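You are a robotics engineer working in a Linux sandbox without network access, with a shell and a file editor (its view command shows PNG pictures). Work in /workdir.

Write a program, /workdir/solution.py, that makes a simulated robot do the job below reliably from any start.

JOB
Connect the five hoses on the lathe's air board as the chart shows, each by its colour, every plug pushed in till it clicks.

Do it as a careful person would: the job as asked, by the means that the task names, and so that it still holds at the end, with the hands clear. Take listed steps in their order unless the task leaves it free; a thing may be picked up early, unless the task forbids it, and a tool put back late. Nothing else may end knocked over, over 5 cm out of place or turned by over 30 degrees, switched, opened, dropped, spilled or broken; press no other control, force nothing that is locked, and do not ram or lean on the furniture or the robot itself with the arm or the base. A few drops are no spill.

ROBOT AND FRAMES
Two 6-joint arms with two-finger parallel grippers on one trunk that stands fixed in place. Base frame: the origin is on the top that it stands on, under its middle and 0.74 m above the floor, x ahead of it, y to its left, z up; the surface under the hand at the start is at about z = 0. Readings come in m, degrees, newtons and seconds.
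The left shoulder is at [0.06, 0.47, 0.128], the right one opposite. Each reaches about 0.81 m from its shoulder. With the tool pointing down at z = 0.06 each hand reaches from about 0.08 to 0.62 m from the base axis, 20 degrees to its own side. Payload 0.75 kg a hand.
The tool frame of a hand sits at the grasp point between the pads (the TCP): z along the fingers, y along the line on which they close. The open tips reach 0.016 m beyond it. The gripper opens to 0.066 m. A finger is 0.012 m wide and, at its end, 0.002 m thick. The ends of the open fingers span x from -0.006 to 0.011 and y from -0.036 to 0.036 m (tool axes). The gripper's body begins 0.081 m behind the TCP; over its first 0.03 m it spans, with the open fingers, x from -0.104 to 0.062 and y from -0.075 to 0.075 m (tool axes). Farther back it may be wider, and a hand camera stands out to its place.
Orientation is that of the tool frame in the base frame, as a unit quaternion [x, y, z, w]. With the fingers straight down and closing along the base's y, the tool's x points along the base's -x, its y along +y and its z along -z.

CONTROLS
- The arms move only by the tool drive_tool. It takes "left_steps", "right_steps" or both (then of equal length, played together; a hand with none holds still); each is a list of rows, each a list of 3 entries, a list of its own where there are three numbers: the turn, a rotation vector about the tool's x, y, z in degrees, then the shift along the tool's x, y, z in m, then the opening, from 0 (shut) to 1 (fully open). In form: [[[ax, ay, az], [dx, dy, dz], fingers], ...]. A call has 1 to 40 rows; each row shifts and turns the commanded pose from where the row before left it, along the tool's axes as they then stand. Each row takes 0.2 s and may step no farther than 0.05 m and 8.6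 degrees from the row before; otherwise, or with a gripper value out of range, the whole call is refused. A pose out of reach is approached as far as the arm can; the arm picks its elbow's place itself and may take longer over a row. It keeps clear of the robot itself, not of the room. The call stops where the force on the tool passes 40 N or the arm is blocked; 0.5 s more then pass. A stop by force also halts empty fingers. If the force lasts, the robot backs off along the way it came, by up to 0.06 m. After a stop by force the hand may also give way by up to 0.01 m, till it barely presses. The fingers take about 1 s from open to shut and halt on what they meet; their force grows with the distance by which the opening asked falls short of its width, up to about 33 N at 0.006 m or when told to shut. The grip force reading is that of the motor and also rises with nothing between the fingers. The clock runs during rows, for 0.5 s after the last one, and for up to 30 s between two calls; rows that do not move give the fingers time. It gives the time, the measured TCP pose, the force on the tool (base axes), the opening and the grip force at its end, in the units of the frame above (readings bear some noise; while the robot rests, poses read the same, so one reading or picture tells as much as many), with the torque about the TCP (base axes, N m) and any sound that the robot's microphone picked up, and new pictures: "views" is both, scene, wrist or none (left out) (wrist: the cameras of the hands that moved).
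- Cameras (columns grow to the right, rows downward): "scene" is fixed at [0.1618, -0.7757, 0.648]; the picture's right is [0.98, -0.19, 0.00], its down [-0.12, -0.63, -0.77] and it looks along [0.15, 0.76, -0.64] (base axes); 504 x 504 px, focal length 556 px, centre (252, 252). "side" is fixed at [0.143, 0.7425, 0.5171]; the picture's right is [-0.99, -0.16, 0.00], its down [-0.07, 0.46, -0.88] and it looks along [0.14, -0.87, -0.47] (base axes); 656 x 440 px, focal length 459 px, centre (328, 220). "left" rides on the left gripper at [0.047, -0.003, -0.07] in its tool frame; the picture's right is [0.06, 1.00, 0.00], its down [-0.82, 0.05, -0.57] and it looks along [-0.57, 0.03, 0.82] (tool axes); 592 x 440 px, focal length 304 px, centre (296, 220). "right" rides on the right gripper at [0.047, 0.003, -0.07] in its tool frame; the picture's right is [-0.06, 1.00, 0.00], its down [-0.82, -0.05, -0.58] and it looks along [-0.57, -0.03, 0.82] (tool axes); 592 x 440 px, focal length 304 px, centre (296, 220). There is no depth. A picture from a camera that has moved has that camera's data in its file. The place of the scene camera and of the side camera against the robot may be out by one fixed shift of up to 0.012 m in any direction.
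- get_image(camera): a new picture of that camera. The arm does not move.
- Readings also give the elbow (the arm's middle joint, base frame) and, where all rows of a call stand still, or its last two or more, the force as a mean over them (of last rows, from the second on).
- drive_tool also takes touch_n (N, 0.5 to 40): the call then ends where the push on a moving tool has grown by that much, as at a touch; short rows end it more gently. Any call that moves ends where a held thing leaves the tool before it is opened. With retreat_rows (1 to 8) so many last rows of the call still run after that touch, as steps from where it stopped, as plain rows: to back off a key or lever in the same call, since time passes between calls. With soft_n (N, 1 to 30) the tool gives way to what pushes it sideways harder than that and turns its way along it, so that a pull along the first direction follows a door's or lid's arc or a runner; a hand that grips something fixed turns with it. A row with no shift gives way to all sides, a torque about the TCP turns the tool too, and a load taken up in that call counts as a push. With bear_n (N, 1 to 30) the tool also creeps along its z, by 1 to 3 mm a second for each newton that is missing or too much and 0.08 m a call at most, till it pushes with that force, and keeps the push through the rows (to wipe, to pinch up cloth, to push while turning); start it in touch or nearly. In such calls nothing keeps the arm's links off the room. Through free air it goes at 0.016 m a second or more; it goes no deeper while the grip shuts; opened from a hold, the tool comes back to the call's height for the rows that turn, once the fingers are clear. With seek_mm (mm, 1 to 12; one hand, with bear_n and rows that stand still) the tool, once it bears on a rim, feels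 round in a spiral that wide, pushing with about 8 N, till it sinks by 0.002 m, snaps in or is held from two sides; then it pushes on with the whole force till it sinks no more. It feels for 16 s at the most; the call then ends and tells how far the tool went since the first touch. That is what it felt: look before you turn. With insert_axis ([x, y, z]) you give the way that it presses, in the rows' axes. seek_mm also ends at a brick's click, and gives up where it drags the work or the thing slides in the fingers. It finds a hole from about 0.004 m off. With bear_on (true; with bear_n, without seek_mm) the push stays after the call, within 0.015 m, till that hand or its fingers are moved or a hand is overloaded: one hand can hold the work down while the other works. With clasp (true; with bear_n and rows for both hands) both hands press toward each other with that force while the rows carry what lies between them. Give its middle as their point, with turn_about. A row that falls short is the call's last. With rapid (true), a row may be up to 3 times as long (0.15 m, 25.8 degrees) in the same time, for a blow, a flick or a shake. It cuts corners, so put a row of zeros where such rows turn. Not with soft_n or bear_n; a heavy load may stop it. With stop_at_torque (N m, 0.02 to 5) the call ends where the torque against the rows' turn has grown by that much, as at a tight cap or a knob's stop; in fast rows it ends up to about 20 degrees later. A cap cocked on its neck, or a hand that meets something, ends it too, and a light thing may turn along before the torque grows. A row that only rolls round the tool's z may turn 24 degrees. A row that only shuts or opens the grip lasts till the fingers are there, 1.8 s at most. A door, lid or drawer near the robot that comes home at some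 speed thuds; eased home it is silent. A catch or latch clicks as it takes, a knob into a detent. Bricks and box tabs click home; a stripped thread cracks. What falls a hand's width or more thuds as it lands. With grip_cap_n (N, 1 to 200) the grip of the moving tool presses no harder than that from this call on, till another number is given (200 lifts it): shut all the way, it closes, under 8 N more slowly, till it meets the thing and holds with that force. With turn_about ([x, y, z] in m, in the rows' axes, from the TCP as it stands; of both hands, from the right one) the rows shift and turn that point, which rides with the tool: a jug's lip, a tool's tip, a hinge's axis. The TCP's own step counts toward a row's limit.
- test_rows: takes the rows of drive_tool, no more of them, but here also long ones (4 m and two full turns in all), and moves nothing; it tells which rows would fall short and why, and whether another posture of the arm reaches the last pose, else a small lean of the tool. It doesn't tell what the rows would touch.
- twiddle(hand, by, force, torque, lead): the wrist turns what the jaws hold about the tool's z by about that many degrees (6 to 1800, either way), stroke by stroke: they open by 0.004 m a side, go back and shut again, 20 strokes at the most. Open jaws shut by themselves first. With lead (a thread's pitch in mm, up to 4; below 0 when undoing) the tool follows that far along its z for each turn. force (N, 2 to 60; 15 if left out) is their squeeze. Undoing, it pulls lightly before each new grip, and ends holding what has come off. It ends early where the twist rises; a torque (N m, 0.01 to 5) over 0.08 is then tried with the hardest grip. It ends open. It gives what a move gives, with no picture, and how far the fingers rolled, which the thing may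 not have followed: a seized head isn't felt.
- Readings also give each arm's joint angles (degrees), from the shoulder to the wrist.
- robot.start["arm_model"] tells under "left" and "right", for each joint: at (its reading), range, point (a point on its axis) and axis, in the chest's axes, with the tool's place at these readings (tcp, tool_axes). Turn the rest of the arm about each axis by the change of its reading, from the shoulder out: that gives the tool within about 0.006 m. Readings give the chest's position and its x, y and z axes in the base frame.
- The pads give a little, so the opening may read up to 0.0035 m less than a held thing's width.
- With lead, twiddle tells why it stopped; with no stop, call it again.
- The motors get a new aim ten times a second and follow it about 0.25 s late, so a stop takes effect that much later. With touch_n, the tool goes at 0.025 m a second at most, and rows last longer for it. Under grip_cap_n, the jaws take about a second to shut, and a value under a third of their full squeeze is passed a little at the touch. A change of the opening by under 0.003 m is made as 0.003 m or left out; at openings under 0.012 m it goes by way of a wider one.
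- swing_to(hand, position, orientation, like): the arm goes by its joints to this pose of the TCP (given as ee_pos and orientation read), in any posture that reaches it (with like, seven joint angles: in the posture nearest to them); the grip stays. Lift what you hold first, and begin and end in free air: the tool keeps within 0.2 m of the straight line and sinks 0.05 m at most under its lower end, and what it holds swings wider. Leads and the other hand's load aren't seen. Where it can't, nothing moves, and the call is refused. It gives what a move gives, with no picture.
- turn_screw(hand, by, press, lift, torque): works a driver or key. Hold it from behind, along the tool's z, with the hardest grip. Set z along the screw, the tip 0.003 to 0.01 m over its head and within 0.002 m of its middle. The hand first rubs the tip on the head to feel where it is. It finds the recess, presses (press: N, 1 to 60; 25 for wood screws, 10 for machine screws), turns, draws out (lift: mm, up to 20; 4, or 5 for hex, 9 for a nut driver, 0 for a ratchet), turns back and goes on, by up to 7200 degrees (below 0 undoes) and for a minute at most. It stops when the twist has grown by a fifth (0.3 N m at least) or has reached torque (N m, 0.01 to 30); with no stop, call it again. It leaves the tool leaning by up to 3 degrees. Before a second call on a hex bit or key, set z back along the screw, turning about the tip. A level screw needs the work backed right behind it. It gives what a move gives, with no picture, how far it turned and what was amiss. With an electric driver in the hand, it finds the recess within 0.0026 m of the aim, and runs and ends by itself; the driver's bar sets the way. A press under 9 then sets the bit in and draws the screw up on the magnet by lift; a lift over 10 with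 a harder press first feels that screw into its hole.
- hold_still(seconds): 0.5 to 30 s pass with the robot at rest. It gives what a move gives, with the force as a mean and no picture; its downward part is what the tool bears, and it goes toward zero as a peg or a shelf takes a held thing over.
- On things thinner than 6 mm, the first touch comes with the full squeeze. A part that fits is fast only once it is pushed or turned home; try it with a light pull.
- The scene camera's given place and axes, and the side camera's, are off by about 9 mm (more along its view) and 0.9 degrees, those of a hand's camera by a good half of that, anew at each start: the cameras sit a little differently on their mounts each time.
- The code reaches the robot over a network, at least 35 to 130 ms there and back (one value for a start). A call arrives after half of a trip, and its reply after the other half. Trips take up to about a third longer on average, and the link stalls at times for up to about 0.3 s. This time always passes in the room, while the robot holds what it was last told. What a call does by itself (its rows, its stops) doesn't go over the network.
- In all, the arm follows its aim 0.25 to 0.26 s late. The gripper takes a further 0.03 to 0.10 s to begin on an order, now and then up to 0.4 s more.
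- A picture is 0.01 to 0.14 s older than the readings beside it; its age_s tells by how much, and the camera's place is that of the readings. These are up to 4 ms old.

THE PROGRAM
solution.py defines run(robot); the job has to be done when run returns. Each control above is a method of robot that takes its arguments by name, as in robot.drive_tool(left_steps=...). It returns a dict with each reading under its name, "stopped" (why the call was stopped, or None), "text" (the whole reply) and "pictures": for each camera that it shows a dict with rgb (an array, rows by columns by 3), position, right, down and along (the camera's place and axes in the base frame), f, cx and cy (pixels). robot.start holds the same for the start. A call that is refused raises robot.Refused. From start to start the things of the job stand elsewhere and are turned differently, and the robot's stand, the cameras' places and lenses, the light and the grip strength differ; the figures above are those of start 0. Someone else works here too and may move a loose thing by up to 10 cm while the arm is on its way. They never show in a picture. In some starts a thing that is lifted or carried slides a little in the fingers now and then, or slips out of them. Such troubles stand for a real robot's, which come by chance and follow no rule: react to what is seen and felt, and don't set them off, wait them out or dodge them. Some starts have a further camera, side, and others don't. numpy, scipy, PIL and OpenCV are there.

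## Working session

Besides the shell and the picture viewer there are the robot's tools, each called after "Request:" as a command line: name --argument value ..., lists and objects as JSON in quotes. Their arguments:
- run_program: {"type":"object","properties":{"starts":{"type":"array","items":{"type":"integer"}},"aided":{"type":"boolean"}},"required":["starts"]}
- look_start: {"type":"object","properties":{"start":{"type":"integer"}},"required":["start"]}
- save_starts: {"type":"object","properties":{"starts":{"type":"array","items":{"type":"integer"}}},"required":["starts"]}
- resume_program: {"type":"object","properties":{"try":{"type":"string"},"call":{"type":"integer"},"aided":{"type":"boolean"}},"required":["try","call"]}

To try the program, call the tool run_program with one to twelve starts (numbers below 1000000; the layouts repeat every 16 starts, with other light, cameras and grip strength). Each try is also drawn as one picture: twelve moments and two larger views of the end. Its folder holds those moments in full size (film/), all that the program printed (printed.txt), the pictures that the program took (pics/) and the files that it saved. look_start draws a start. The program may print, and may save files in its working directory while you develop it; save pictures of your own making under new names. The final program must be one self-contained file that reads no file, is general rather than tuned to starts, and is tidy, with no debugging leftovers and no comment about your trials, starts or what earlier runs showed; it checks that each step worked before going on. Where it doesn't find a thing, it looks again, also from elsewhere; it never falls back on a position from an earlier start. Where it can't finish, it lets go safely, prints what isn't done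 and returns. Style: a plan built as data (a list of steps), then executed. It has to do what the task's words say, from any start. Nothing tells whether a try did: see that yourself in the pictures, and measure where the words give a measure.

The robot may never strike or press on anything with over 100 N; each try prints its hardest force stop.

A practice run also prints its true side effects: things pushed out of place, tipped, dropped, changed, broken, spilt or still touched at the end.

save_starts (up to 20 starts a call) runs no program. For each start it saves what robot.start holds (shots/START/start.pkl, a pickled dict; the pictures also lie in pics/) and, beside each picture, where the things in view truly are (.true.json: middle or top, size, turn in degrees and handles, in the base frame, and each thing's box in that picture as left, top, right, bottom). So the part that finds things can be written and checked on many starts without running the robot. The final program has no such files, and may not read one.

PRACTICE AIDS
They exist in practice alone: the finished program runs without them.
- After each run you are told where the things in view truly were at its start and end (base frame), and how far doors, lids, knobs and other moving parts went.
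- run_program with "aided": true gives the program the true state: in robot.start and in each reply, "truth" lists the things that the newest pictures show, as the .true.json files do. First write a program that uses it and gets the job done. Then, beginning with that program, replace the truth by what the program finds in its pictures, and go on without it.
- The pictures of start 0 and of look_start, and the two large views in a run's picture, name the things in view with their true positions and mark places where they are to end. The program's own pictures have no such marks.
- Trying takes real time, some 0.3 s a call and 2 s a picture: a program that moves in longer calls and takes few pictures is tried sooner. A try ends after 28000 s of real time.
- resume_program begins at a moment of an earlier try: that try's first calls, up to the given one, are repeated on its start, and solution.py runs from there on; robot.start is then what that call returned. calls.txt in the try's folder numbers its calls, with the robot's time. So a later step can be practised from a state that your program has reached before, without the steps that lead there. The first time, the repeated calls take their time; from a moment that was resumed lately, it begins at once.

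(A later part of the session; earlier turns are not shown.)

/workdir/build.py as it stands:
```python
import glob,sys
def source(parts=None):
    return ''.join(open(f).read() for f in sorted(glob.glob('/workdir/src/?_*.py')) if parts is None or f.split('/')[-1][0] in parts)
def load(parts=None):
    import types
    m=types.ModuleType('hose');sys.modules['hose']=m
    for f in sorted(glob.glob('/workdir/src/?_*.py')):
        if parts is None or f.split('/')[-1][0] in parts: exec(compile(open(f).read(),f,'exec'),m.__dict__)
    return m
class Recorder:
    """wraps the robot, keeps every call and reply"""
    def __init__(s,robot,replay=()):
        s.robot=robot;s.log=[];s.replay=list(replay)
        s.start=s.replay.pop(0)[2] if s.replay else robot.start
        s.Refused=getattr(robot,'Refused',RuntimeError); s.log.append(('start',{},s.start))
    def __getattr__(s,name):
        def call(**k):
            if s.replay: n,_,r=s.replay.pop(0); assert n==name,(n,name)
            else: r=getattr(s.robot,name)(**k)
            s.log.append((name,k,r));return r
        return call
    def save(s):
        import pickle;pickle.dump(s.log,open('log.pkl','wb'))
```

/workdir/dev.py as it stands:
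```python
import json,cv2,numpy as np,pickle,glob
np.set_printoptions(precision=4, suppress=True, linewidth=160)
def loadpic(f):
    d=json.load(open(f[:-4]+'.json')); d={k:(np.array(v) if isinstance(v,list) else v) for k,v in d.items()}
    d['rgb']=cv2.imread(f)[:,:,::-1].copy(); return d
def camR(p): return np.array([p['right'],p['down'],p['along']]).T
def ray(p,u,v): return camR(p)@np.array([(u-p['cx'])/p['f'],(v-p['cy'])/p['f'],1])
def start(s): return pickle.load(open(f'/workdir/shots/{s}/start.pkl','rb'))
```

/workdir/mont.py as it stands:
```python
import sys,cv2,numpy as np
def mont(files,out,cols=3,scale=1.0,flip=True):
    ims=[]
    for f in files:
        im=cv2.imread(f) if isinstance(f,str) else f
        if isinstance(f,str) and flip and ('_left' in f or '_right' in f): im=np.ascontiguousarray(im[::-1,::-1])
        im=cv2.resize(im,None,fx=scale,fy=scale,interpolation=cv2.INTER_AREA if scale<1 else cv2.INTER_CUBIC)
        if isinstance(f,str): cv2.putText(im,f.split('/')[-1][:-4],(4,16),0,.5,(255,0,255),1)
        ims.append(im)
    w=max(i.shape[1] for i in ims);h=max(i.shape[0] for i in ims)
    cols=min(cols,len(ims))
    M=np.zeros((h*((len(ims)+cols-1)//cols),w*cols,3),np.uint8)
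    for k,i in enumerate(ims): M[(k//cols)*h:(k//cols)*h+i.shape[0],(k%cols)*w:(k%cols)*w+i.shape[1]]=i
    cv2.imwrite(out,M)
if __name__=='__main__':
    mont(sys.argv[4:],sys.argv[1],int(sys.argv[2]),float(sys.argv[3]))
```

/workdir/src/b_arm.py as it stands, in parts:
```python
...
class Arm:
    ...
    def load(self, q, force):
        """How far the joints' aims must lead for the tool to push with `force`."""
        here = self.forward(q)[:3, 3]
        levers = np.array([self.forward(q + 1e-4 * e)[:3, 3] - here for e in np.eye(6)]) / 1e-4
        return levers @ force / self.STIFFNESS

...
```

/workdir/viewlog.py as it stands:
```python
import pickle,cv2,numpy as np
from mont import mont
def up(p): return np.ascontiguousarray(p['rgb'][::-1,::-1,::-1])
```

```bash
cd /workdir; for s in 1 2 20 13; do echo == $s; cat runs/012_start$s/o.txt; done; ls runs/012_start1 runs/012_start1/pics | head -80
```

```text
== 1
5 left [ 0.95 -3.45 -0.19  0.29 -1.46  0.26] [ 0.06 -0.05 -0.21 -0.52  0.    0.2 ] 
6 left [-1.55  1.25 -2.99  0.6   0.09  0.17] [ 0.25 -0.29 -0.38 -0.65 -0.15  0.63] 
7 left [ 1.75 -0.65  0.91 -0.3  -0.21 -0.03] [ 0.1  -0.23 -0.32 -0.67  0.04  0.38] 
8 left [ 1.35 -1.55  4.81 -0.54 -0.21  0.15] [ 0.02  0.22 -0.09 -0.78 -0.04  0.55] 
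9 left [-0.15  0.15  1.71 -0.28 -0.11 -0.37] [ 0.02  0.22 -0.09 -0.78 -0.04  0.55] 
gap 0.0134 yellow
11 left [-2.9  -0.1  -2.4  -0.01  0.89 -0.58] [-0.04  0.21 -0.36  0.23  0.04 -0.52] 
12 left [-0.6  -0.6   0.3  -0.04 -0.04  0.23] [ 0.11  0.2  -0.29  0.15 -0.08 -0.13] 
13 left [ 0.8  -1.23  1.06 -0.04 -0.15  0.23] [ 0.19  0.08  0.1   0.02 -0.33  0.19] 
14 left [ 0.    0.71 -1.21 -0.05  0.19 -0.36] [ 0.01  0.09 -0.13  0.32  0.01 -0.44] 
15 left [-0.5   0.52  0.89 -0.04  0.19  0.23] [-0.04  0.23 -0.11  0.57 -0.25 -0.47] 
16 left [ 0.3   0.74 -0.36  0.13 -0.15 -0.09] [-0.05  0.25 -0.26  0.31 -0.14 -0.41] 
17 left [ 0.7  -0.9   0.7  -0.13 -0.04  0.09] [-0.07  0.18 -0.    0.38 -0.21 -0.38] 
18 left [-0.1   0.4  -1.2   0.13 -0.04 -0.09] [-0.07  0.09 -0.14  0.21 -0.07 -0.33] 
19 left [-0.6  -1.5   0.2  -0.23  0.19 -0.04] [-0.07  0.04  0.03  0.59 -0.09 -0.51] 
20 left [ 0.7   0.6  -2.6   0.58 -0.04 -0.01] [-0.04 -0.49  0.24  0.19 -0.33 -0.31] 
22 left [-1.1   1.   -1.6  -1.03 -0.92  0.11] [-1.04  0.56 -0.76  0.97  0.76 -1.12] 
23 right [ 0.53  1.2  -7.   -1.38 -0.04 -0.2 ] [-0.2  -0.37 -0.14  0.44 -0.05 -0.31] 
24 right [-0.27 -0.5  -1.2   0.15  0.09 -0.2 ] [-0.11 -0.33 -0.48  0.24  0.29 -0.31] 
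25 right [ 0.63  1.1   1.3   0.29 -0.31  0.26] [-0.14 -0.23 -0.4   0.07  0.46  0.09] 
26 right [ 0.03 -0.4   2.5  -0.04 -0.07 -0.11] [-0.14  0.11 -0.35  0.35  0.17 -0.29] 
27 right [ 1.73  0.5   8.5   0.45 -0.13  0.13] [-0.14  0.11 -0.35  0.35  0.17 -0.29] 
gap 0.0134 green
29 right [ 0.3  -0.8  -1.6  -0.25  0.42  0.07] [ 0.08 -0.15 -0.25  0.02 -0.    0.22] 
30 right [-0.7   1.3   1.1   0.34 -0.15  0.06] [-0.08  0.05 -0.32 -0.02  0.2   0.08] 
31 right [ 0.3  -1.01 -1.45 -0.34  0.3  -0.06] [ 0.06 -0.23 -0.17 -0.16 -0.09  0.33] 
32 right [ 0.1   1.02  0.92  0.23 -0.28  0.04] [-0.06 -0.1  -0.22  0.03  0.14  0.06] 
33 right [-0.6   0.32 -0.26 -0.02  0.3   0.11] [-0.04 -0.16 -0.11 -0.37 -0.04  0.49] 
34 right [ 0.7   0.9  -1.08 -0.23  0.08 -0.04] [-0.12 -0.57  0.27 -0.27 -0.27  0.38] 
35 right [-0.4  -2.1  -0.4  -0.05  0.08 -0.36] [ 0.02 -0.41 -0.04 -0.23 -0.27  0.13] 
36 right [-1.2  -0.7  -0.3   0.04  0.08 -0.23] [-0.02 -0.26 -0.31 -0.23 -0.25 -0.16] 
37 right [-0.3   0.3   1.1   0.11 -0.04  0.02] [-0.06 -0.1  -0.31 -0.23 -0.25 -0.12] 
38 right [ 3.1   1.4   1.5  -0.08 -0.51  0.45] [ 0.03 -0.24  0.13  0.33 -0.26  0.06] 
40 right [-2.2   2.   -1.4   0.8  -0.57  0.11] [-0.06  0.61 -0.69 -0.31  0.48  0.02] 
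== 2
5 left [-2.07  0.9  -1.4   1.16 -0.77  0.03] [ 0.26  0.03  0.09 -0.11 -0.38  0.25] 
6 left [-0.87  0.3  -6.1   0.67 -0.05 -0.03] [ 0.45 -0.55 -0.06 -0.45 -0.24  0.5 ] 
7 left [ 1.43  0.6   0.2  -0.05  0.06  0.24] [ 0.26 -0.52 -0.09 -0.37 -0.23  0.51] 
8 left [ 0.73 -0.8   5.7  -0.78 -0.29 -0.19] [ 0.17  0.18 -0.26 -0.11  0.03  0.04] 
9 left [ 2.33 -2.6  12.4  -1.01 -0.48  0.17] [ 0.17  0.18 -0.26 -0.11  0.03  0.04] 
gap 0.0134 yellow
11 left [ 2.    0.   -0.3  -0.04  0.19  0.23] [-0.23 -0.01 -0.04  0.14  0.05 -0.25] 
12 left [-2.1   0.8   0.9  -0.23 -0.15 -0.04] [ 0.07  0.46 -0.51 -0.02  0.2   0.16] 
13 left [ 0.9  -0.8   0.12 -0.04  0.08  0.23] [-0.04  0.28 -0.2   0.13  0.07  0.15] 
14 left [ 0.1   0.13 -1.57  0.23  0.19  0.04] [-0.1  -0.01 -0.1   0.25  0.    0.03] 
15 left [-0.4  -0.02  1.55 -0.23 -0.04 -0.04] [-0.08  0.29 -0.2   0.34  0.03 -0.03] 
16 left [ 1.    0.08 -1.68  0.44 -0.17 -0.5 ] [-0.09 -0.05 -0.14 -0.05  0.1  -0.32] 
17 left [-1.1   0.2  -0.8  -0.21  0.08  0.54] [ 0.01 -0.05 -0.33 -0.02  0.22  0.39] 
18 left [ 1.2  -0.8   1.6   0.21 -0.17 -0.54] [-0.02 -0.05  0.02 -0.12 -0.05 -0.26] 
19 left [-0.9  -0.2  -0.5  -0.27  0.42  0.19] [-0.12 -0.05 -0.03  0.47  0.09 -0.47] 
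20 left [ 1.1   0.3   3.4  -0.4  -0.51  0.28] [-0.09  0.53 -0.18 -0.06 -0.03  0.19] 
22 left [ 2.    0.7  -3.5  -1.15  0.46 -0.57] [-1.66  1.7  -0.61  1.16  0.59 -1.83] 
23 right [ 2.15 -0.23 -5.19 -1.1  -0.47  0.01] [-0.06 -0.4  -0.11  0.51  0.02 -0.35] 
24 right [-0.85 -1.43 -2.49 -0.69  0.31 -0.09] [-0.11 -0.72 -0.11  0.63 -0.39 -0.57] 
25 right [ 1.45  0.77  1.61  0.42 -0.22 -0.01] [ 0.05 -0.57 -0.07  0.42 -0.15 -0.23] 
26 right [ 0.45 -0.93  1.21  0.27 -0.17 -0.25] [ 0.14 -0.2  -0.39  0.41  0.14 -0.33] 
27 right [ 1.05  2.37  4.81  0.57 -0.44  0.2 ] [ 0.14 -0.2  -0.39  0.41  0.14 -0.33] 
gap 0.0136 green
29 right [ 0.9   2.5   2.1   0.66 -0.28  0.23] [ 0.12 -0.04 -0.13  0.09  0.46 -0.06] 
30 right [-1.2   0.3   0.   -0.58  0.19  0.01] [-0.52 -0.25  0.06  0.49 -0.25 -0.74] 
31 right [ 0.8  -0.69  0.76  0.04 -0.15 -0.23] [-0.33 -0.13  0.11  0.59 -0.3  -0.83] 
32 right [-0.4   0.62 -0.6   0.13  0.3  -0.09] [-0.29 -0.31  0.19  0.14 -0.32 -0.59] 
33 right [ 0.7  -1.43  0.49  0.21 -0.15  0.15] [ 0.28 -0.    0.01 -0.18 -0.01  0.3 ] 
34 right [-0.2   0.84 -1.11 -0.13 -0.15  0.09] [-0.11 -0.24 -0.09  0.38  0.24 -0.44] 
35 right [-1.2   0.4   0.5   0.04  0.42 -0.23] [-0.2  -0.18  0.09 -0.18 -0.32 -0.26] 
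36 right [ 1.   -0.8   0.1  -0.32 -0.04 -0.17] [-0.15 -0.37  0.27  0.22 -0.54 -0.59] 
37 right [-0.7   1.5   0.6   0.6  -0.15  0.57] [-0.09  0.03  0.03 -0.47 -0.    0.39] 
38 right [ 2.2  -0.4   2.9   0.31 -0.73 -0.41] [ 0.07  0.71  0.07  0.17 -0.23 -0.3 ] 
40 right [ 2.    2.6  -4.2   0.23  0.46  0.34] [-0.17  0.04 -0.29 -0.17  0.42 -0.23] 
== 20
5 left [ -2.44  53.2  -20.9    0.07  -1.54   0.6 ] [ 0.29  0.96 -2.4  -0.82  1.08  0.21] 
6 left [ 0.66  2.6  -2.3   0.18  0.13 -0.23] [ 0.12  0.38 -2.32 -0.66  0.59 -0.08] 
7 left [ 2.06 -5.2  -3.7  -0.03  0.16  0.07] [-0.01 -1.32  0.16 -0.5  -0.21 -0.09] 
8 left [ 1.36  0.5  -0.3   0.13  0.03  0.26] [-0.13 -1.38  0.24 -0.5  -0.35  0.09] 
9 left [-1.14 -1.2  10.5  -1.1  -0.57  0.04] [-0.13 -1.38  0.24 -0.5  -0.35  0.09] 
gap 0.0134 yellow
11 left [-3.7  -1.4   6.1  -1.   -0.28 -0.29] [ 0.25 -0.21 -0.21 -0.19 -0.09  0.14] 
12 left [ 1.7   0.3   2.5  -0.7  -0.28 -0.01] [-0.06  0.25 -0.42 -0.04  0.49 -0.08] 
13 left [-0.5   0.33 -1.12  0.43  0.08  0.19] [ 0.08  0.   -0.27 -0.25  0.07  0.25] 
14 left [ 0.2  -0.97 -0.96  0.02  0.19 -0.11] [ 0.07 -0.26 -0.02 -0.02  0.07 -0.02] 
15 left [-0.5   0.85  1.44  0.04 -0.15 -0.23] [ 0.09  0.08 -0.27 -0.15  0.09 -0.16] 
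16 left [-0.4  -0.73 -1.01 -0.17  0.42  0.32] [ 0.03 -0.14 -0.05  0.38 -0.05 -0.2 ] 
17 left [ 0.    0.6  -0.8  -0.04 -0.04  0.23] [ 0.03 -0.14 -0.22  0.26  0.11  0.12] 
18 left [-0.3   0.2  -0.5   0.02  0.19 -0.11] [-0.03 -0.17 -0.24  0.5   0.1  -0.18] 
19 left [ 0.5   0.1   0.7   0.13 -0.15 -0.09] [-0.03 -0.17 -0.24  0.29  0.1  -0.19] 
20 left [ 4.8   0.8   7.4  -0.23 -1.09 -0.04] [-0.31  0.65 -0.08 -0.68 -0.19 -0.01] 
22 left [-1.2  -6.1  -2.5  -1.38  0.11 -0.46] [ 0.12  0.78 -0.66  0.69  0.5   0.1 ] 
23 right [-1.13  4.   -4.2  -0.54 -0.91 -0.19] [-0.2  -0.33 -0.4   0.54  0.06 -0.46] 
24 right [-0.33  2.    0.1  -0.35  0.06  0.15] [-0.42 -0.81  0.43  0.73 -0.59 -0.66] 
25 right [ 0.07 -1.9  -3.4  -0.04 -0.21 -0.18] [-0.37  0.75 -0.3   0.79  0.26 -0.6 ] 
26 right [-0.83 -2.1  -8.2  -0.73  0.71  0.07] [-0.22 -0.18 -0.42  0.49  0.2  -0.2 ] 
27 right [ 0.77 -0.    8.7   0.29  0.37 -0.57] [-0.22 -0.18 -0.42  0.49  0.2  -0.2 ] 
gap 0.0137 green
29 right [-0.4   0.7   3.3   0.51 -0.04 -0.26] [-0.14  0.29 -0.16 -0.1  -0.23 -0.03] 
30 right [ 1.9  -0.8  -1.2   0.09  0.08  0.13] [ 0.32 -0.09 -0.02 -0.47  0.12  1.02] 
31 right [-0.4   0.34  0.4   0.04  0.08 -0.23] [ 0.21 -0.04  0.04 -0.49 -0.1   0.73] 
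32 right [-1.8  -0.68 -1.57  0.15  0.3  -0.21] [ 0.32 -0.01 -0.29 -0.85  0.01  0.83] 
33 right [-0.2   0.62  0.39 -0.33  0.08  0.52] [ 0.12 -0.02 -0.15 -0.7  -0.28  1.15] 
34 right [ 0.6   0.47 -0.84  0.12 -0.04 -0.68] [ 0.   -0.28 -0.06 -0.37 -0.19  0.07] 
35 right [ 0.6   0.4   1.3   0.05 -0.17  0.36] [ 0.04 -0.13 -0.06 -0.55 -0.17  0.6 ] 
36 right [ 0.6  -0.9   0.9   0.   -0.04  0.  ] [ 0.45 -0.03  0.03 -0.68 -0.28  0.93] 
37 right [-0.4   0.9  -0.9  -0.11 -0.04 -0.02] [ 0.17 -0.16 -0.04 -0.28 -0.18  0.33] 
38 right [ 1.5   0.2   2.1   0.36 -0.28 -0.05] [ 0.43  0.16  0.09 -0.73 -0.1   0.89] 
40 right [-0.6  -0.5  -0.4  -0.34 -0.46 -0.34] [ 0.07  0.54 -0.24 -0.28  0.2   0.23] 
== 13
5 right [ 5.97  3.88 -0.9  -0.64 -1.01 -0.14] [ 0.05 -0.76  0.49  0.65 -0.3  -0.11] 
6 right [-0.83 -0.12 -1.5  -0.55  0.23 -0.07] [-0.06 -1.12  0.81  0.73 -0.85 -0.35] 
7 right [ 1.07 -1.12  0.9   0.16 -0.03 -0.1 ] [ 0.15 -0.88  0.59  0.58 -0.72 -0.12] 
8 right [ 0.27  0.18  3.1   0.55 -0.41 -0.41] [ 0.05 -0.3   0.2   0.91 -0.15 -1.05] 
9 right [-0.63 -1.12  3.2   0.31 -0.26  0.19] [ 0.05 -0.3   0.2   0.91 -0.15 -1.05] 
gap 0.0137 red
11 right [-3.2   0.4  -1.9  -0.29  0.42  1.  ] [-0.19 -0.26 -0.16  0.53 -0.04 -0.13] 
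12 right [-0.2   1.    0.2   0.11  0.3   0.02] [-0.14 -0.37  0.13  0.08 -0.21  0.21] 
13 right [ 0.3  -0.72  0.2  -0.19 -0.04 -0.27] [-0.14 -0.4   0.2   0.24 -0.49 -0.06] 
14 right [-0.5   0.73 -1.1   0.13 -0.04 -0.09] [-0.24 -0.5   0.11  0.31 -0.24 -0.39] 
15 right [ 0.   -1.19 -0.6   0.13 -0.04 -0.09] [-0.13 -0.35 -0.27  0.35  0.51 -0.5 ] 
16 right [-0.9  -0.71 -0.7  -0.09  0.3  -0.13] [-0.1  -0.36 -0.33  0.08  0.33 -0.41] 
17 right [ 0.5  -0.7  -1.1  -0.51  0.19  0.26] [-0.1  -0.64  0.68  0.08 -0.45  0.06] 
18 right [-0.3  -3.3  -4.1  -0.56  0.08 -0.1 ] [ 0.01 -0.84  0.11  0.53 -0.24 -0.24] 
19 right [-1.4  -0.2   0.3   0.25  0.19 -0.07] [ 0.01 -0.59 -0.16  0.19 -0.12 -0.19] 
20 right [ 5.9   2.7  12.8   1.43 -1.56 -0.21] [ 0.25  0.83  0.18  1.14 -0.03 -0.81] 
22 right [-1.1   7.3  -4.1   1.72  0.69  1.37] [-0.02  0.59 -0.47 -0.71  0.62  0.11] 
runs/012_start1:
calls.txt
film
film.png
log.pkl
o.txt
pics
printed.txt
solution.py

runs/012_start1/pics:
000_left.json
000_left.png
000_right.json
000_right.png
000_scene.json
000_scene.png
000_side.json
000_side.png
001_left.json
001_left.png
001_right.json
001_right.png
002_left.json
002_left.png
002_right.json
002_right.png
003_left.json
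003_left.png
003_right.json
003_right.png
006_left.json
006_left.png
008_left.json
008_left.png
009_left.json
009_left.png
010_left.json
010_left.png
011_left.json
011_left.png
013_left.json
013_left.png
014_left.json
014_left.png
016_left.json
016_left.png
017_left.json
017_left.png
018_left.json
018_left.png
019_left.json
019_left.png
021_left.json
021_left.png
025_left.json
025_left.png
029_right.json
029_right.png
031_right.json
031_right.png
032_right.json
032_right.png
033_right.json
033_right.png
034_right.json
034_right.png
036_right.json
036_right.png
037_right.json
037_right.png
039_right.json
039_right.png
040_right.json
040_right.png
041_right.json
041_right.png
042_right.json
042_right.png
044_right.json
```

View /workdir/runs/012_start1/film.png

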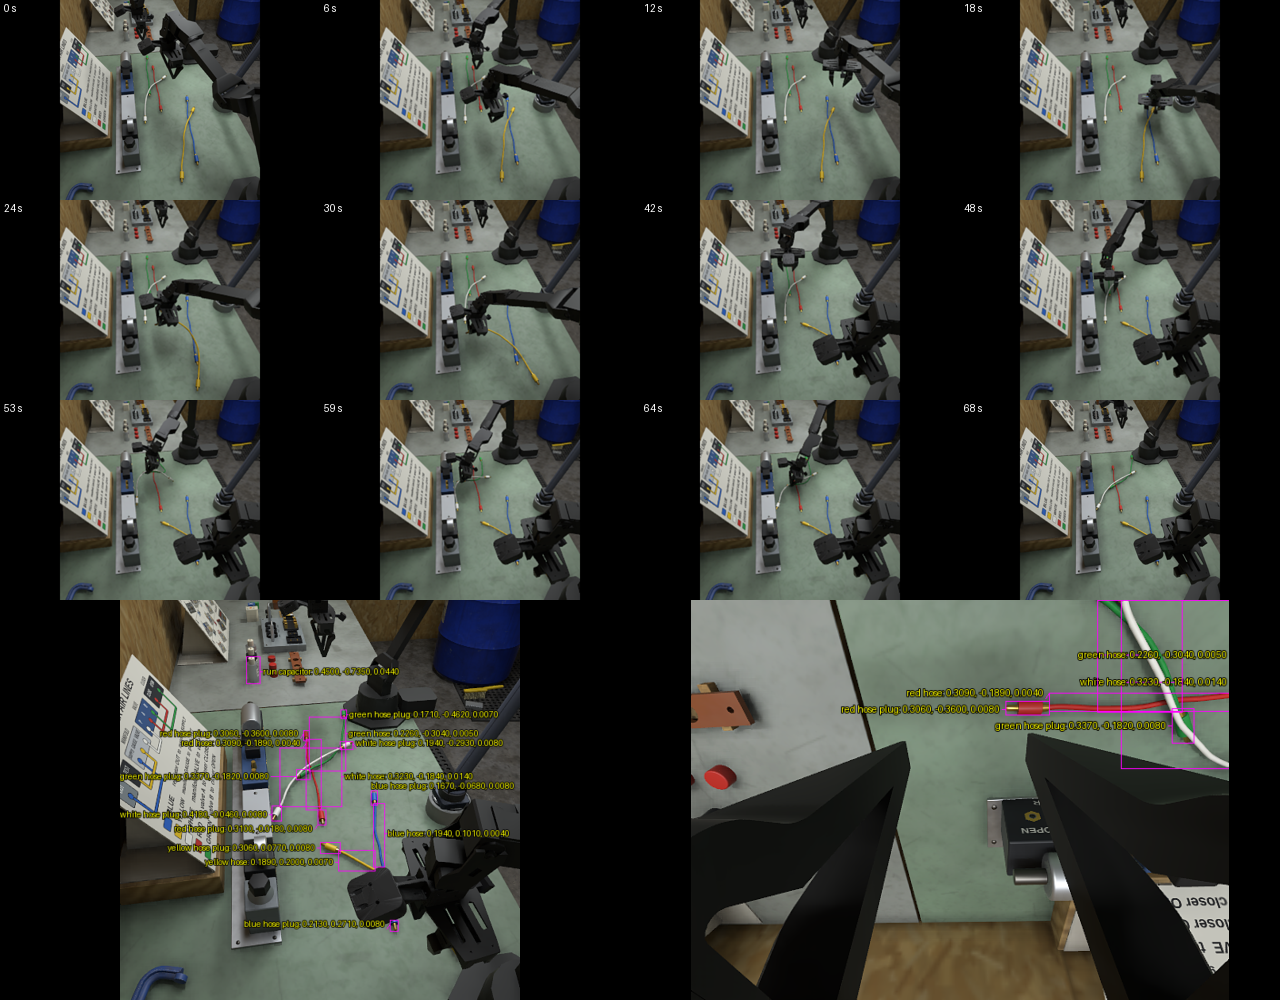

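```bash
cd /workdir; cat runs/012_start1/calls.txt | cut -c1-200; ls runs/012_start1/film; cat runs/012_start1/printed.txt | cut -c1-300 | head -40
```

```text
1 2.0 s drive_tool
2 3.8 s drive_tool
3 5.8 s drive_tool
4 8.0 s drive_tool
5 12.3 s drive_tool
6 13.5 s drive_tool
7 14.7 s drive_tool
8 16.1 s drive_tool
9 17.7 s drive_tool
10 18.9 s drive_tool
11 23.7 s drive_tool
12 25.3 s drive_tool
13 26.9 s drive_tool
14 28.2 s drive_tool
15 29.5 s drive_tool
16 30.7 s drive_tool
17 31.7 s drive_tool
18 32.7 s drive_tool
19 33.9 s drive_tool
20 35.0 s drive_tool
21 36.2 s drive_tool
22 39.0 s drive_tool
23 42.4 s drive_tool
24 43.5 s drive_tool
25 44.8 s drive_tool
26 46.1 s drive_tool
27 47.7 s drive_tool
28 48.9 s drive_tool
29 53.1 s drive_tool
30 54.7 s drive_tool
31 56.5 s drive_tool
32 57.9 s drive_tool
33 59.0 s drive_tool
34 60.2 s drive_tool
35 61.2 s drive_tool
36 62.2 s drive_tool
37 63.2 s drive_tool
38 64.3 s drive_tool
39 65.5 s drive_tool
40 68.1 s drive_tool
00_0s.png
01_6s.png
02_12s.png
03_18s.png
04_24s.png
05_30s.png
06_42s.png
07_48s.png
08_53s.png
09_59s.png
10_64s.png
11_68s.png
```

```bash
cd /workdir; cat > vl.py <<'E'
import pickle,sys,cv2,numpy as np
from mont import mont
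from viewlog import up
def pics(run):
    L=pickle.load(open(f'/workdir/runs/{run}/log.pkl','rb'))
    return [(i,n,p) for i,(c,k,r) in enumerate(L) for n,p in r.get('pictures',{}).items() if n in('left','right')]
if __name__=='__main__':
    run=sys.argv[1];sel=[int(x) for x in sys.argv[4:]]
    ims=[]
    for i,n,p in pics(run):
        if not sel or i in sel:
            im=up(p);cv2.putText(im,f'{i} {n}',(4,20),0,.7,(255,0,255),2);ims.append(im)
    mont(ims,'v/t.png',int(sys.argv[2]),float(sys.argv[3]))
E
python3 vl.py 012_start1 4 0.6 1 2 3 5 6 7 8 10 11 12 13 16 23
```

```text
(no output)
```

View /workdir/v/t.png

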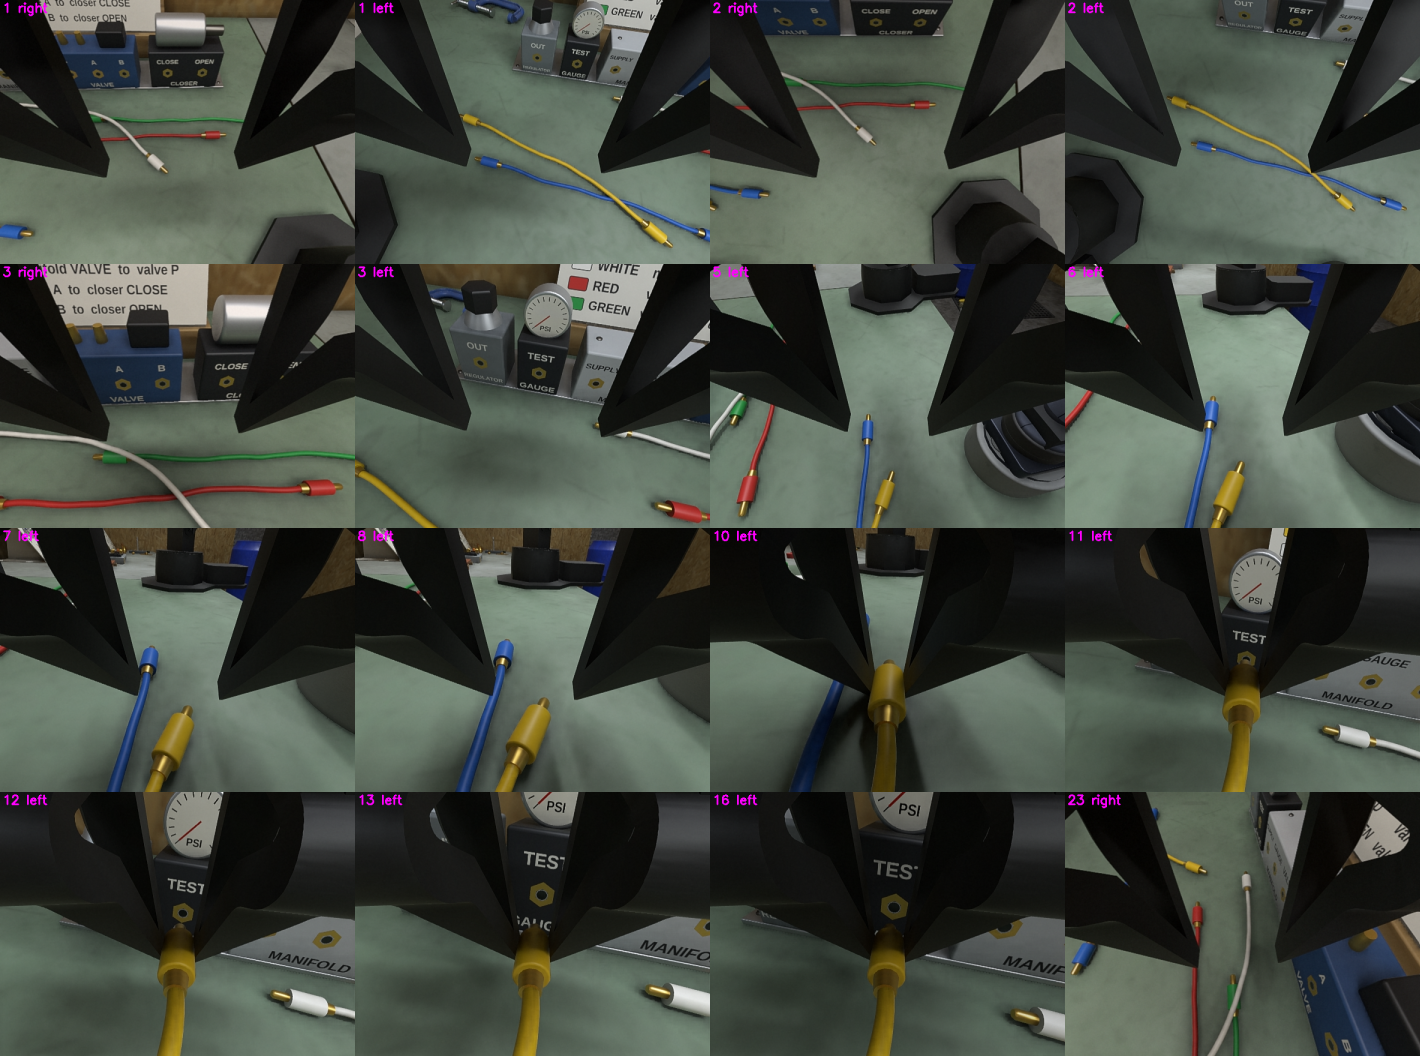

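```bash
cd /workdir; cat > z.py <<'E'
from vl import *
ims=[]
for run,sel in(('012_start1',(10,13,28,32)),('012_start2',(10,14,28,32)),('012_start20',(14,32)),('012_start13',(10,14))):
    for i,n,p in pics(run):
        if i in sel:
            im=up(p)[130:370,216:376].astype(np.float32)/255
            ims.append((im**.7*255).astype(np.uint8))
mont(ims,'v/t.png',6,1.75)
E
python3 z.py
```

```text
(no output)
```

View /workdir/v/t.png

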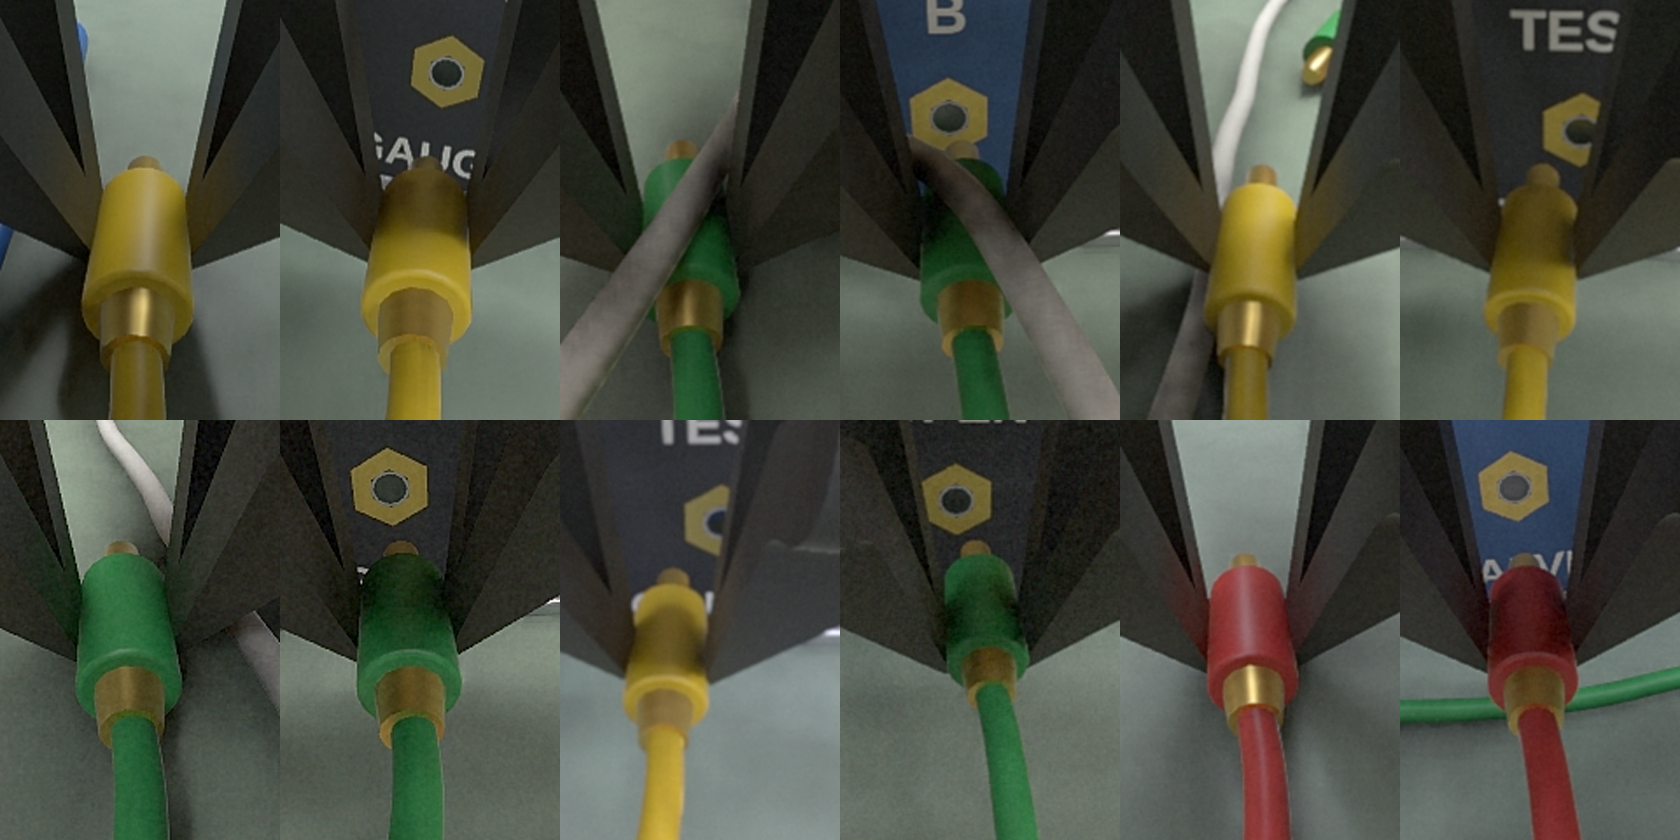

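```bash
cd /workdir; cat > z.py <<'E'
from dev import *
import build;H=build.load('ab')
s=start(0)
print(np.array(s['arm_model']['left']['range']).T,np.array(s['arm_model']['right']['range']).T)
print([ (round(start(i)['pictures']['left']['f']),round(start(i)['pictures']['right']['f'])) for i in range(0,32,3)])
print(s['pictures']['left'].keys()); print(s.keys())
a=H.Arm('left',s);print(a.lengths,a.shoulder,a.crook/H.DEG)
import json
print(json.load(open('shots/0/pics/000_scene.true.json')) if glob.glob('shots/0/pics/000_scene.true.json') else glob.glob('shots/0/*')+glob.glob('shots/0/pics/*'))
E
python3 z.py | cut -c1-1800; cat cal1.py | head -40; cat truthplot.py; ls v | head -50
```

```text
[[-175. -104.    0.    2. -175. -105. -175.]
 [ 175.   70.    0.  178.  175.  126.  175.]] [[-175. -104.    0.    2. -175. -105. -175.]
 [ 175.   70.    0.  178.  175.  126.  175.]]
[(304, 304), (304, 304), (304, 304), (304, 304), (304, 304), (304, 304), (304, 304), (304, 304), (304, 304), (304, 304), (304, 304)]
dict_keys(['position', 'right', 'down', 'along', 'f', 'cx', 'cy', 'age_s', 'rgb'])
dict_keys(['stopped', 'text', 't', 'left_ee_pos', 'left_orientation', 'left_force', 'left_torque', 'left_finger_gap', 'left_finger_force', 'left_joint angles', 'left_elbow', 'right_ee_pos', 'right_orientation', 'right_force', 'right_torque', 'right_finger_gap', 'right_finger_force', 'right_joint angles', 'right_elbow', 'chest position', 'chest axes', 'pictures', 'arm_model'])
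[0.3059 0.3    0.1997] [0.06   0.4699 0.1279] 11.219371691128067
{'time_s': 0.0, 'things': [{'name': 'blue hose', 'centre': [0.181, 0.119, 0.004], 'corners': [[0.181, 0.269, 0.007], [0.181, -0.031, 0.007], [0.181, -0.031, 0.007], [0.181, 0.269, 0.007]], 'top_z': 0.007, 'box': [172, 174, 186, 263]}, {'name': 'blue hose plug', 'centre': [0.181, 0.29, 0.007], 'size': [0.015, 0.015, 0.046], 'yaw': -127.0, 'tilt': 90, 'foot_top_z': [0.0, 0.015], 'box': [168, 163, 176, 176]}, {'name': 'blue hose plug', 'centre': [0.181, -0.052, 0.007], 'size': [0.015, 0.015, 0.046], 'yaw': -114.0, 'tilt': 90, 'foot_top_z': [0.0, 0.015], 'box': [181, 262, 191, 283]}, {'name': 'yellow hose', 'centre': [0.293, 0.143, 0.004], 'corners': [[0.275, -0.006, 0.007], [0.275, -0.006, 0.007], [0.311, 0.292, 0.007], [0.311, 0.292, 0.007]], 'top_z': 0.007, 'box': [229, 163, 239, 248]}, {'name': 'yellow hose plug', 'centre': [0.313, 0.312, 0.007], 'size': [0.015, 0.015, 0.046], 'yaw': -128.0, 'tilt': 90, 'foot_top_z': [0.0, 0.015], 'box': [228, 153, 235, 165]}, {'name': 'yellow hose plug', 'centre': [0.273, -0.027, 0.007], 'size': [0.015, 0.015, 0.046], 'yaw': -132.0, 'tilt': 90, 'foot_top_z': [0.0, 0.015], 'box': [233, 247, 242, 267]}, {'name': 'white hose', 'centre': [0.345, -0.07, 0.004], 'corners': [[0.311, 0.076, 0.007], [0.38, -0.216, 0.007], [0.38, -0.216, 0.007], [0.311, 0.076, 0.007]], 'top_z': 0.007, 'box': [248, 220, 326, 328]}, {'name': 'white hose plug', 'centre': [0.306, 0.096, 0.007], 'size': [0.015, 0.015, 0.046], 'yaw': -110.0, 'tilt': 90, 'foot_top_z': [0.0, 0.015], 'box': [238, 208, 251, 223]}, {'name': 'white hose plug', 'centre': [0.385, -0.237, 0.007], 'size': [0.015, 0.015, 0.046], 'yaw': -108.0, 'tilt': 90, 'foot_top_z': [0.0, 0.015], 'box': [323, 325, 343, 350]}, {'name': 'red hose',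 'centre': [0.179, -0.213, 0.004], 'corners': [[0.144, -0.067, 0
from dev import *
from kin import Rot
from scipy.optimize import least_squares
Y0=np.array([.23,.15,.075,.025,-.025,-.09,-.135,-.18,-.265,-.33])
def ports(p):
    im=cv2.GaussianBlur(p['rgb'].astype('f'),(0,0),.7)
    yl=(np.minimum(im[...,0],im[...,1]*1.15)-im[...,2])/(im.max(2)+12)
    m=((yl>.3)&(im[...,0]>.92*im[...,1])).astype(np.uint8)
    cs,hi=cv2.findContours(m,cv2.RETR_CCOMP,cv2.CHAIN_APPROX_NONE);out=[]
    for c,h in zip(cs,hi[0]):
        if h[3]<0 or len(c)<10: continue
        o=cs[h[3]];a,A=cv2.contourArea(c),cv2.contourArea(o)
        if not .1<a/A<.5 or A/cv2.contourArea(cv2.convexHull(o))<.9: continue
        m1,m2=cv2.moments(c),cv2.moments(o)
        c1=np.array([m1['m10'],m1['m01']])/a;c2=np.array([m2['m10'],m2['m01']])/A
        if np.linalg.norm(c1-c2)<.05*A**.5: out.append((c1+c2)/2+.5)
    return out
def proj(p,P,x=np.zeros(6)):
    R=Rot.from_rotvec(x[3:]).as_matrix()@camR(p);c=(P-p['position']-x[:3])@R
    return c[...,:2]/c[...,2:]*p['f']+[p['cx'],p['cy']]
if __name__=='__main__':
    F=[f for d in('002_start0','005_start0','005_start3','005_start21','010_start10','006_start0') for f in sorted(glob.glob(f'runs/{d}/pics/*t.png'))]
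    D=[]
    for f in F:
        p=loadpic(f);o=[]
        for u in ports(p):
            r=ray(p,*u)
            if r[0]<.1: continue
            P=p['position']+r*(.43-p['position'][0])/r[0];k=np.argmin(abs(Y0-P[1]))
            if abs(Y0[k]-P[1])<.022 and abs(P[2]-.046)<.03: o.append((k,u))
        if len(o)>=2: D.append((f,p,o))
    print(len(D),[len(d[2]) for d in D])
    def res(v):
        Y=v[:10];X=v[10:20];Z=v[20:30];R=[(Y[3]-.0245)/1e-4*np.ones(1),(X-.43)/.0003,(Z-.046)/.0003]
        for i,(f,p,o) in enumerate(D):
            x=v[30+6*i:36+6*i];k=[a for a,b in o]
            R+=[(proj(p,np.c_[X[k],Y[k],Z[k]],x)-[b for a,b in o]).ravel()/.2,x[:3]/.008,x[3:]/.05]
        return np.concatenate(R)
    s=least_squares(res,np.r_[Y0,np.full(10,.43),np.full(10,.046),np.zeros(6*len(D))],loss='soft_l1',x_scale='jac')
    print(s.x[:30].reshape(3,10),np.diff(s.x[:10]))
import json,pickle,numpy as np,cv2
M=np.full((4*330,4*480,3),200,np.uint8)
col=dict(blue=(255,0,0),yellow=(0,200,230),white=(255,255,255),red=(0,0,255),green=(0,140,0))
for s in range(16):
    T={}
    for c in ['scene','side','left','right']:
        for t in json.load(open(f'shots/{s}/pics/000_{c}.true.json'))['things']:
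            T[(t['name'],tuple(t['centre']))]=t
    st=pickle.load(open(f'shots/{s}/start.pkl','rb'))
    ox,oy=(s%4)*480,(s//4)*330
    P=lambda p:(int(ox+240-p[1]*450),int(oy+320-p[0]*450))
    cv2.rectangle(M,(ox,oy),(ox+480,oy+330),(0,0,0))
    cv2.putText(M,str(s),(ox+5,oy+20),0,.6,(0,0,0))
    for y in (.47,-.47): cv2.circle(M,P((.06,y)),30,(60,60,60),-1)
    cv2.circle(M,P((0,0)),15,(60,60,60),-1)
    out=[]
    for t in T.values():
        c=col.get(t['name'].split()[0],(0,0,0))
        if 'plug' in t['name']: cv2.circle(M,P(t['centre']),5,c,-1); out.append(t['name'][0]+'(%.2f,%.2f,%.3f)'%tuple(t['centre']))
        elif 'corners' in t: cv2.polylines(M,[np.array([P(p) for p in t['corners']])],True,c,2)
        else:
            cv2.circle(M,P(t['centre']),5,c,-1); print(s,t['name'],t['centre'],t.get('yaw'),st['left_ee_pos'],st['right_ee_pos'],st['pictures']['left']['f'],st['chest position'])
    print('   ',' '.join(out))
cv2.imwrite('v/truth.png',M)
a.png
m_left0.png
m_left1.png
m_right0.png
m_right1.png
m_scene0.png
m_scene1.png
m_side0.png
m_side1.png
t.png
truth.png
```

```bash
cd /workdir; ls src runs; cat colstat.py | head -40
```

```text
runs:
002_start0
003_start0
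004_start0
005_start0
005_start21
005_start3
006_start0
007_start0
008_start0
009_start0
010_start10
012_start1
012_start13
012_start2
012_start20

src:
a_head.py
b_arm.py
from dev import *
import os
from collections import defaultdict
C=defaultdict(list);T=[]
for s in sorted(map(int,os.listdir('shots'))):
    for c in('left','right'):
        im=cv2.GaussianBlur(cv2.imread(f'shots/{s}/pics/000_{c}.png')[:,:,::-1].astype('f'),(0,0),.8)
        px=im[:130,100:490].reshape(-1,3);px=px[(px[:,1]>50)&(px[:,1]>px[:,0])&(px[:,1]>px[:,2])]
        if len(px)<5000: continue
        t=np.median(px,0);T.append(t)
        for o in json.load(open(f'shots/{s}/pics/000_{c}.true.json'))['things']:
            if 'plug' in o['name'] and 'box' in o:
                l,u,r,b=o['box']
                if min(l,u)<=0 or r>=591 or b>150: continue
                v=im[(u+b)//2,(l+r)//2]
                if v.max()>45: C[o['name']].append(v/t)
T=np.array(T);print('table',np.percentile(T,[0,50,100],axis=0),np.percentile(T/T[:,1:2],[0,10,50,90,100],axis=0))
W=np.median(C['white hose plug'],0);print(W/W[1])
for k,v in C.items():
    v=np.array(v)/(W/W[1]);print(k,len(v),'max',np.percentile(v.max(1),[3,50,97]).round(2));print(np.percentile(v/v.max(1,keepdims=True),[3,50,97],axis=0).round(2).ravel())
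```

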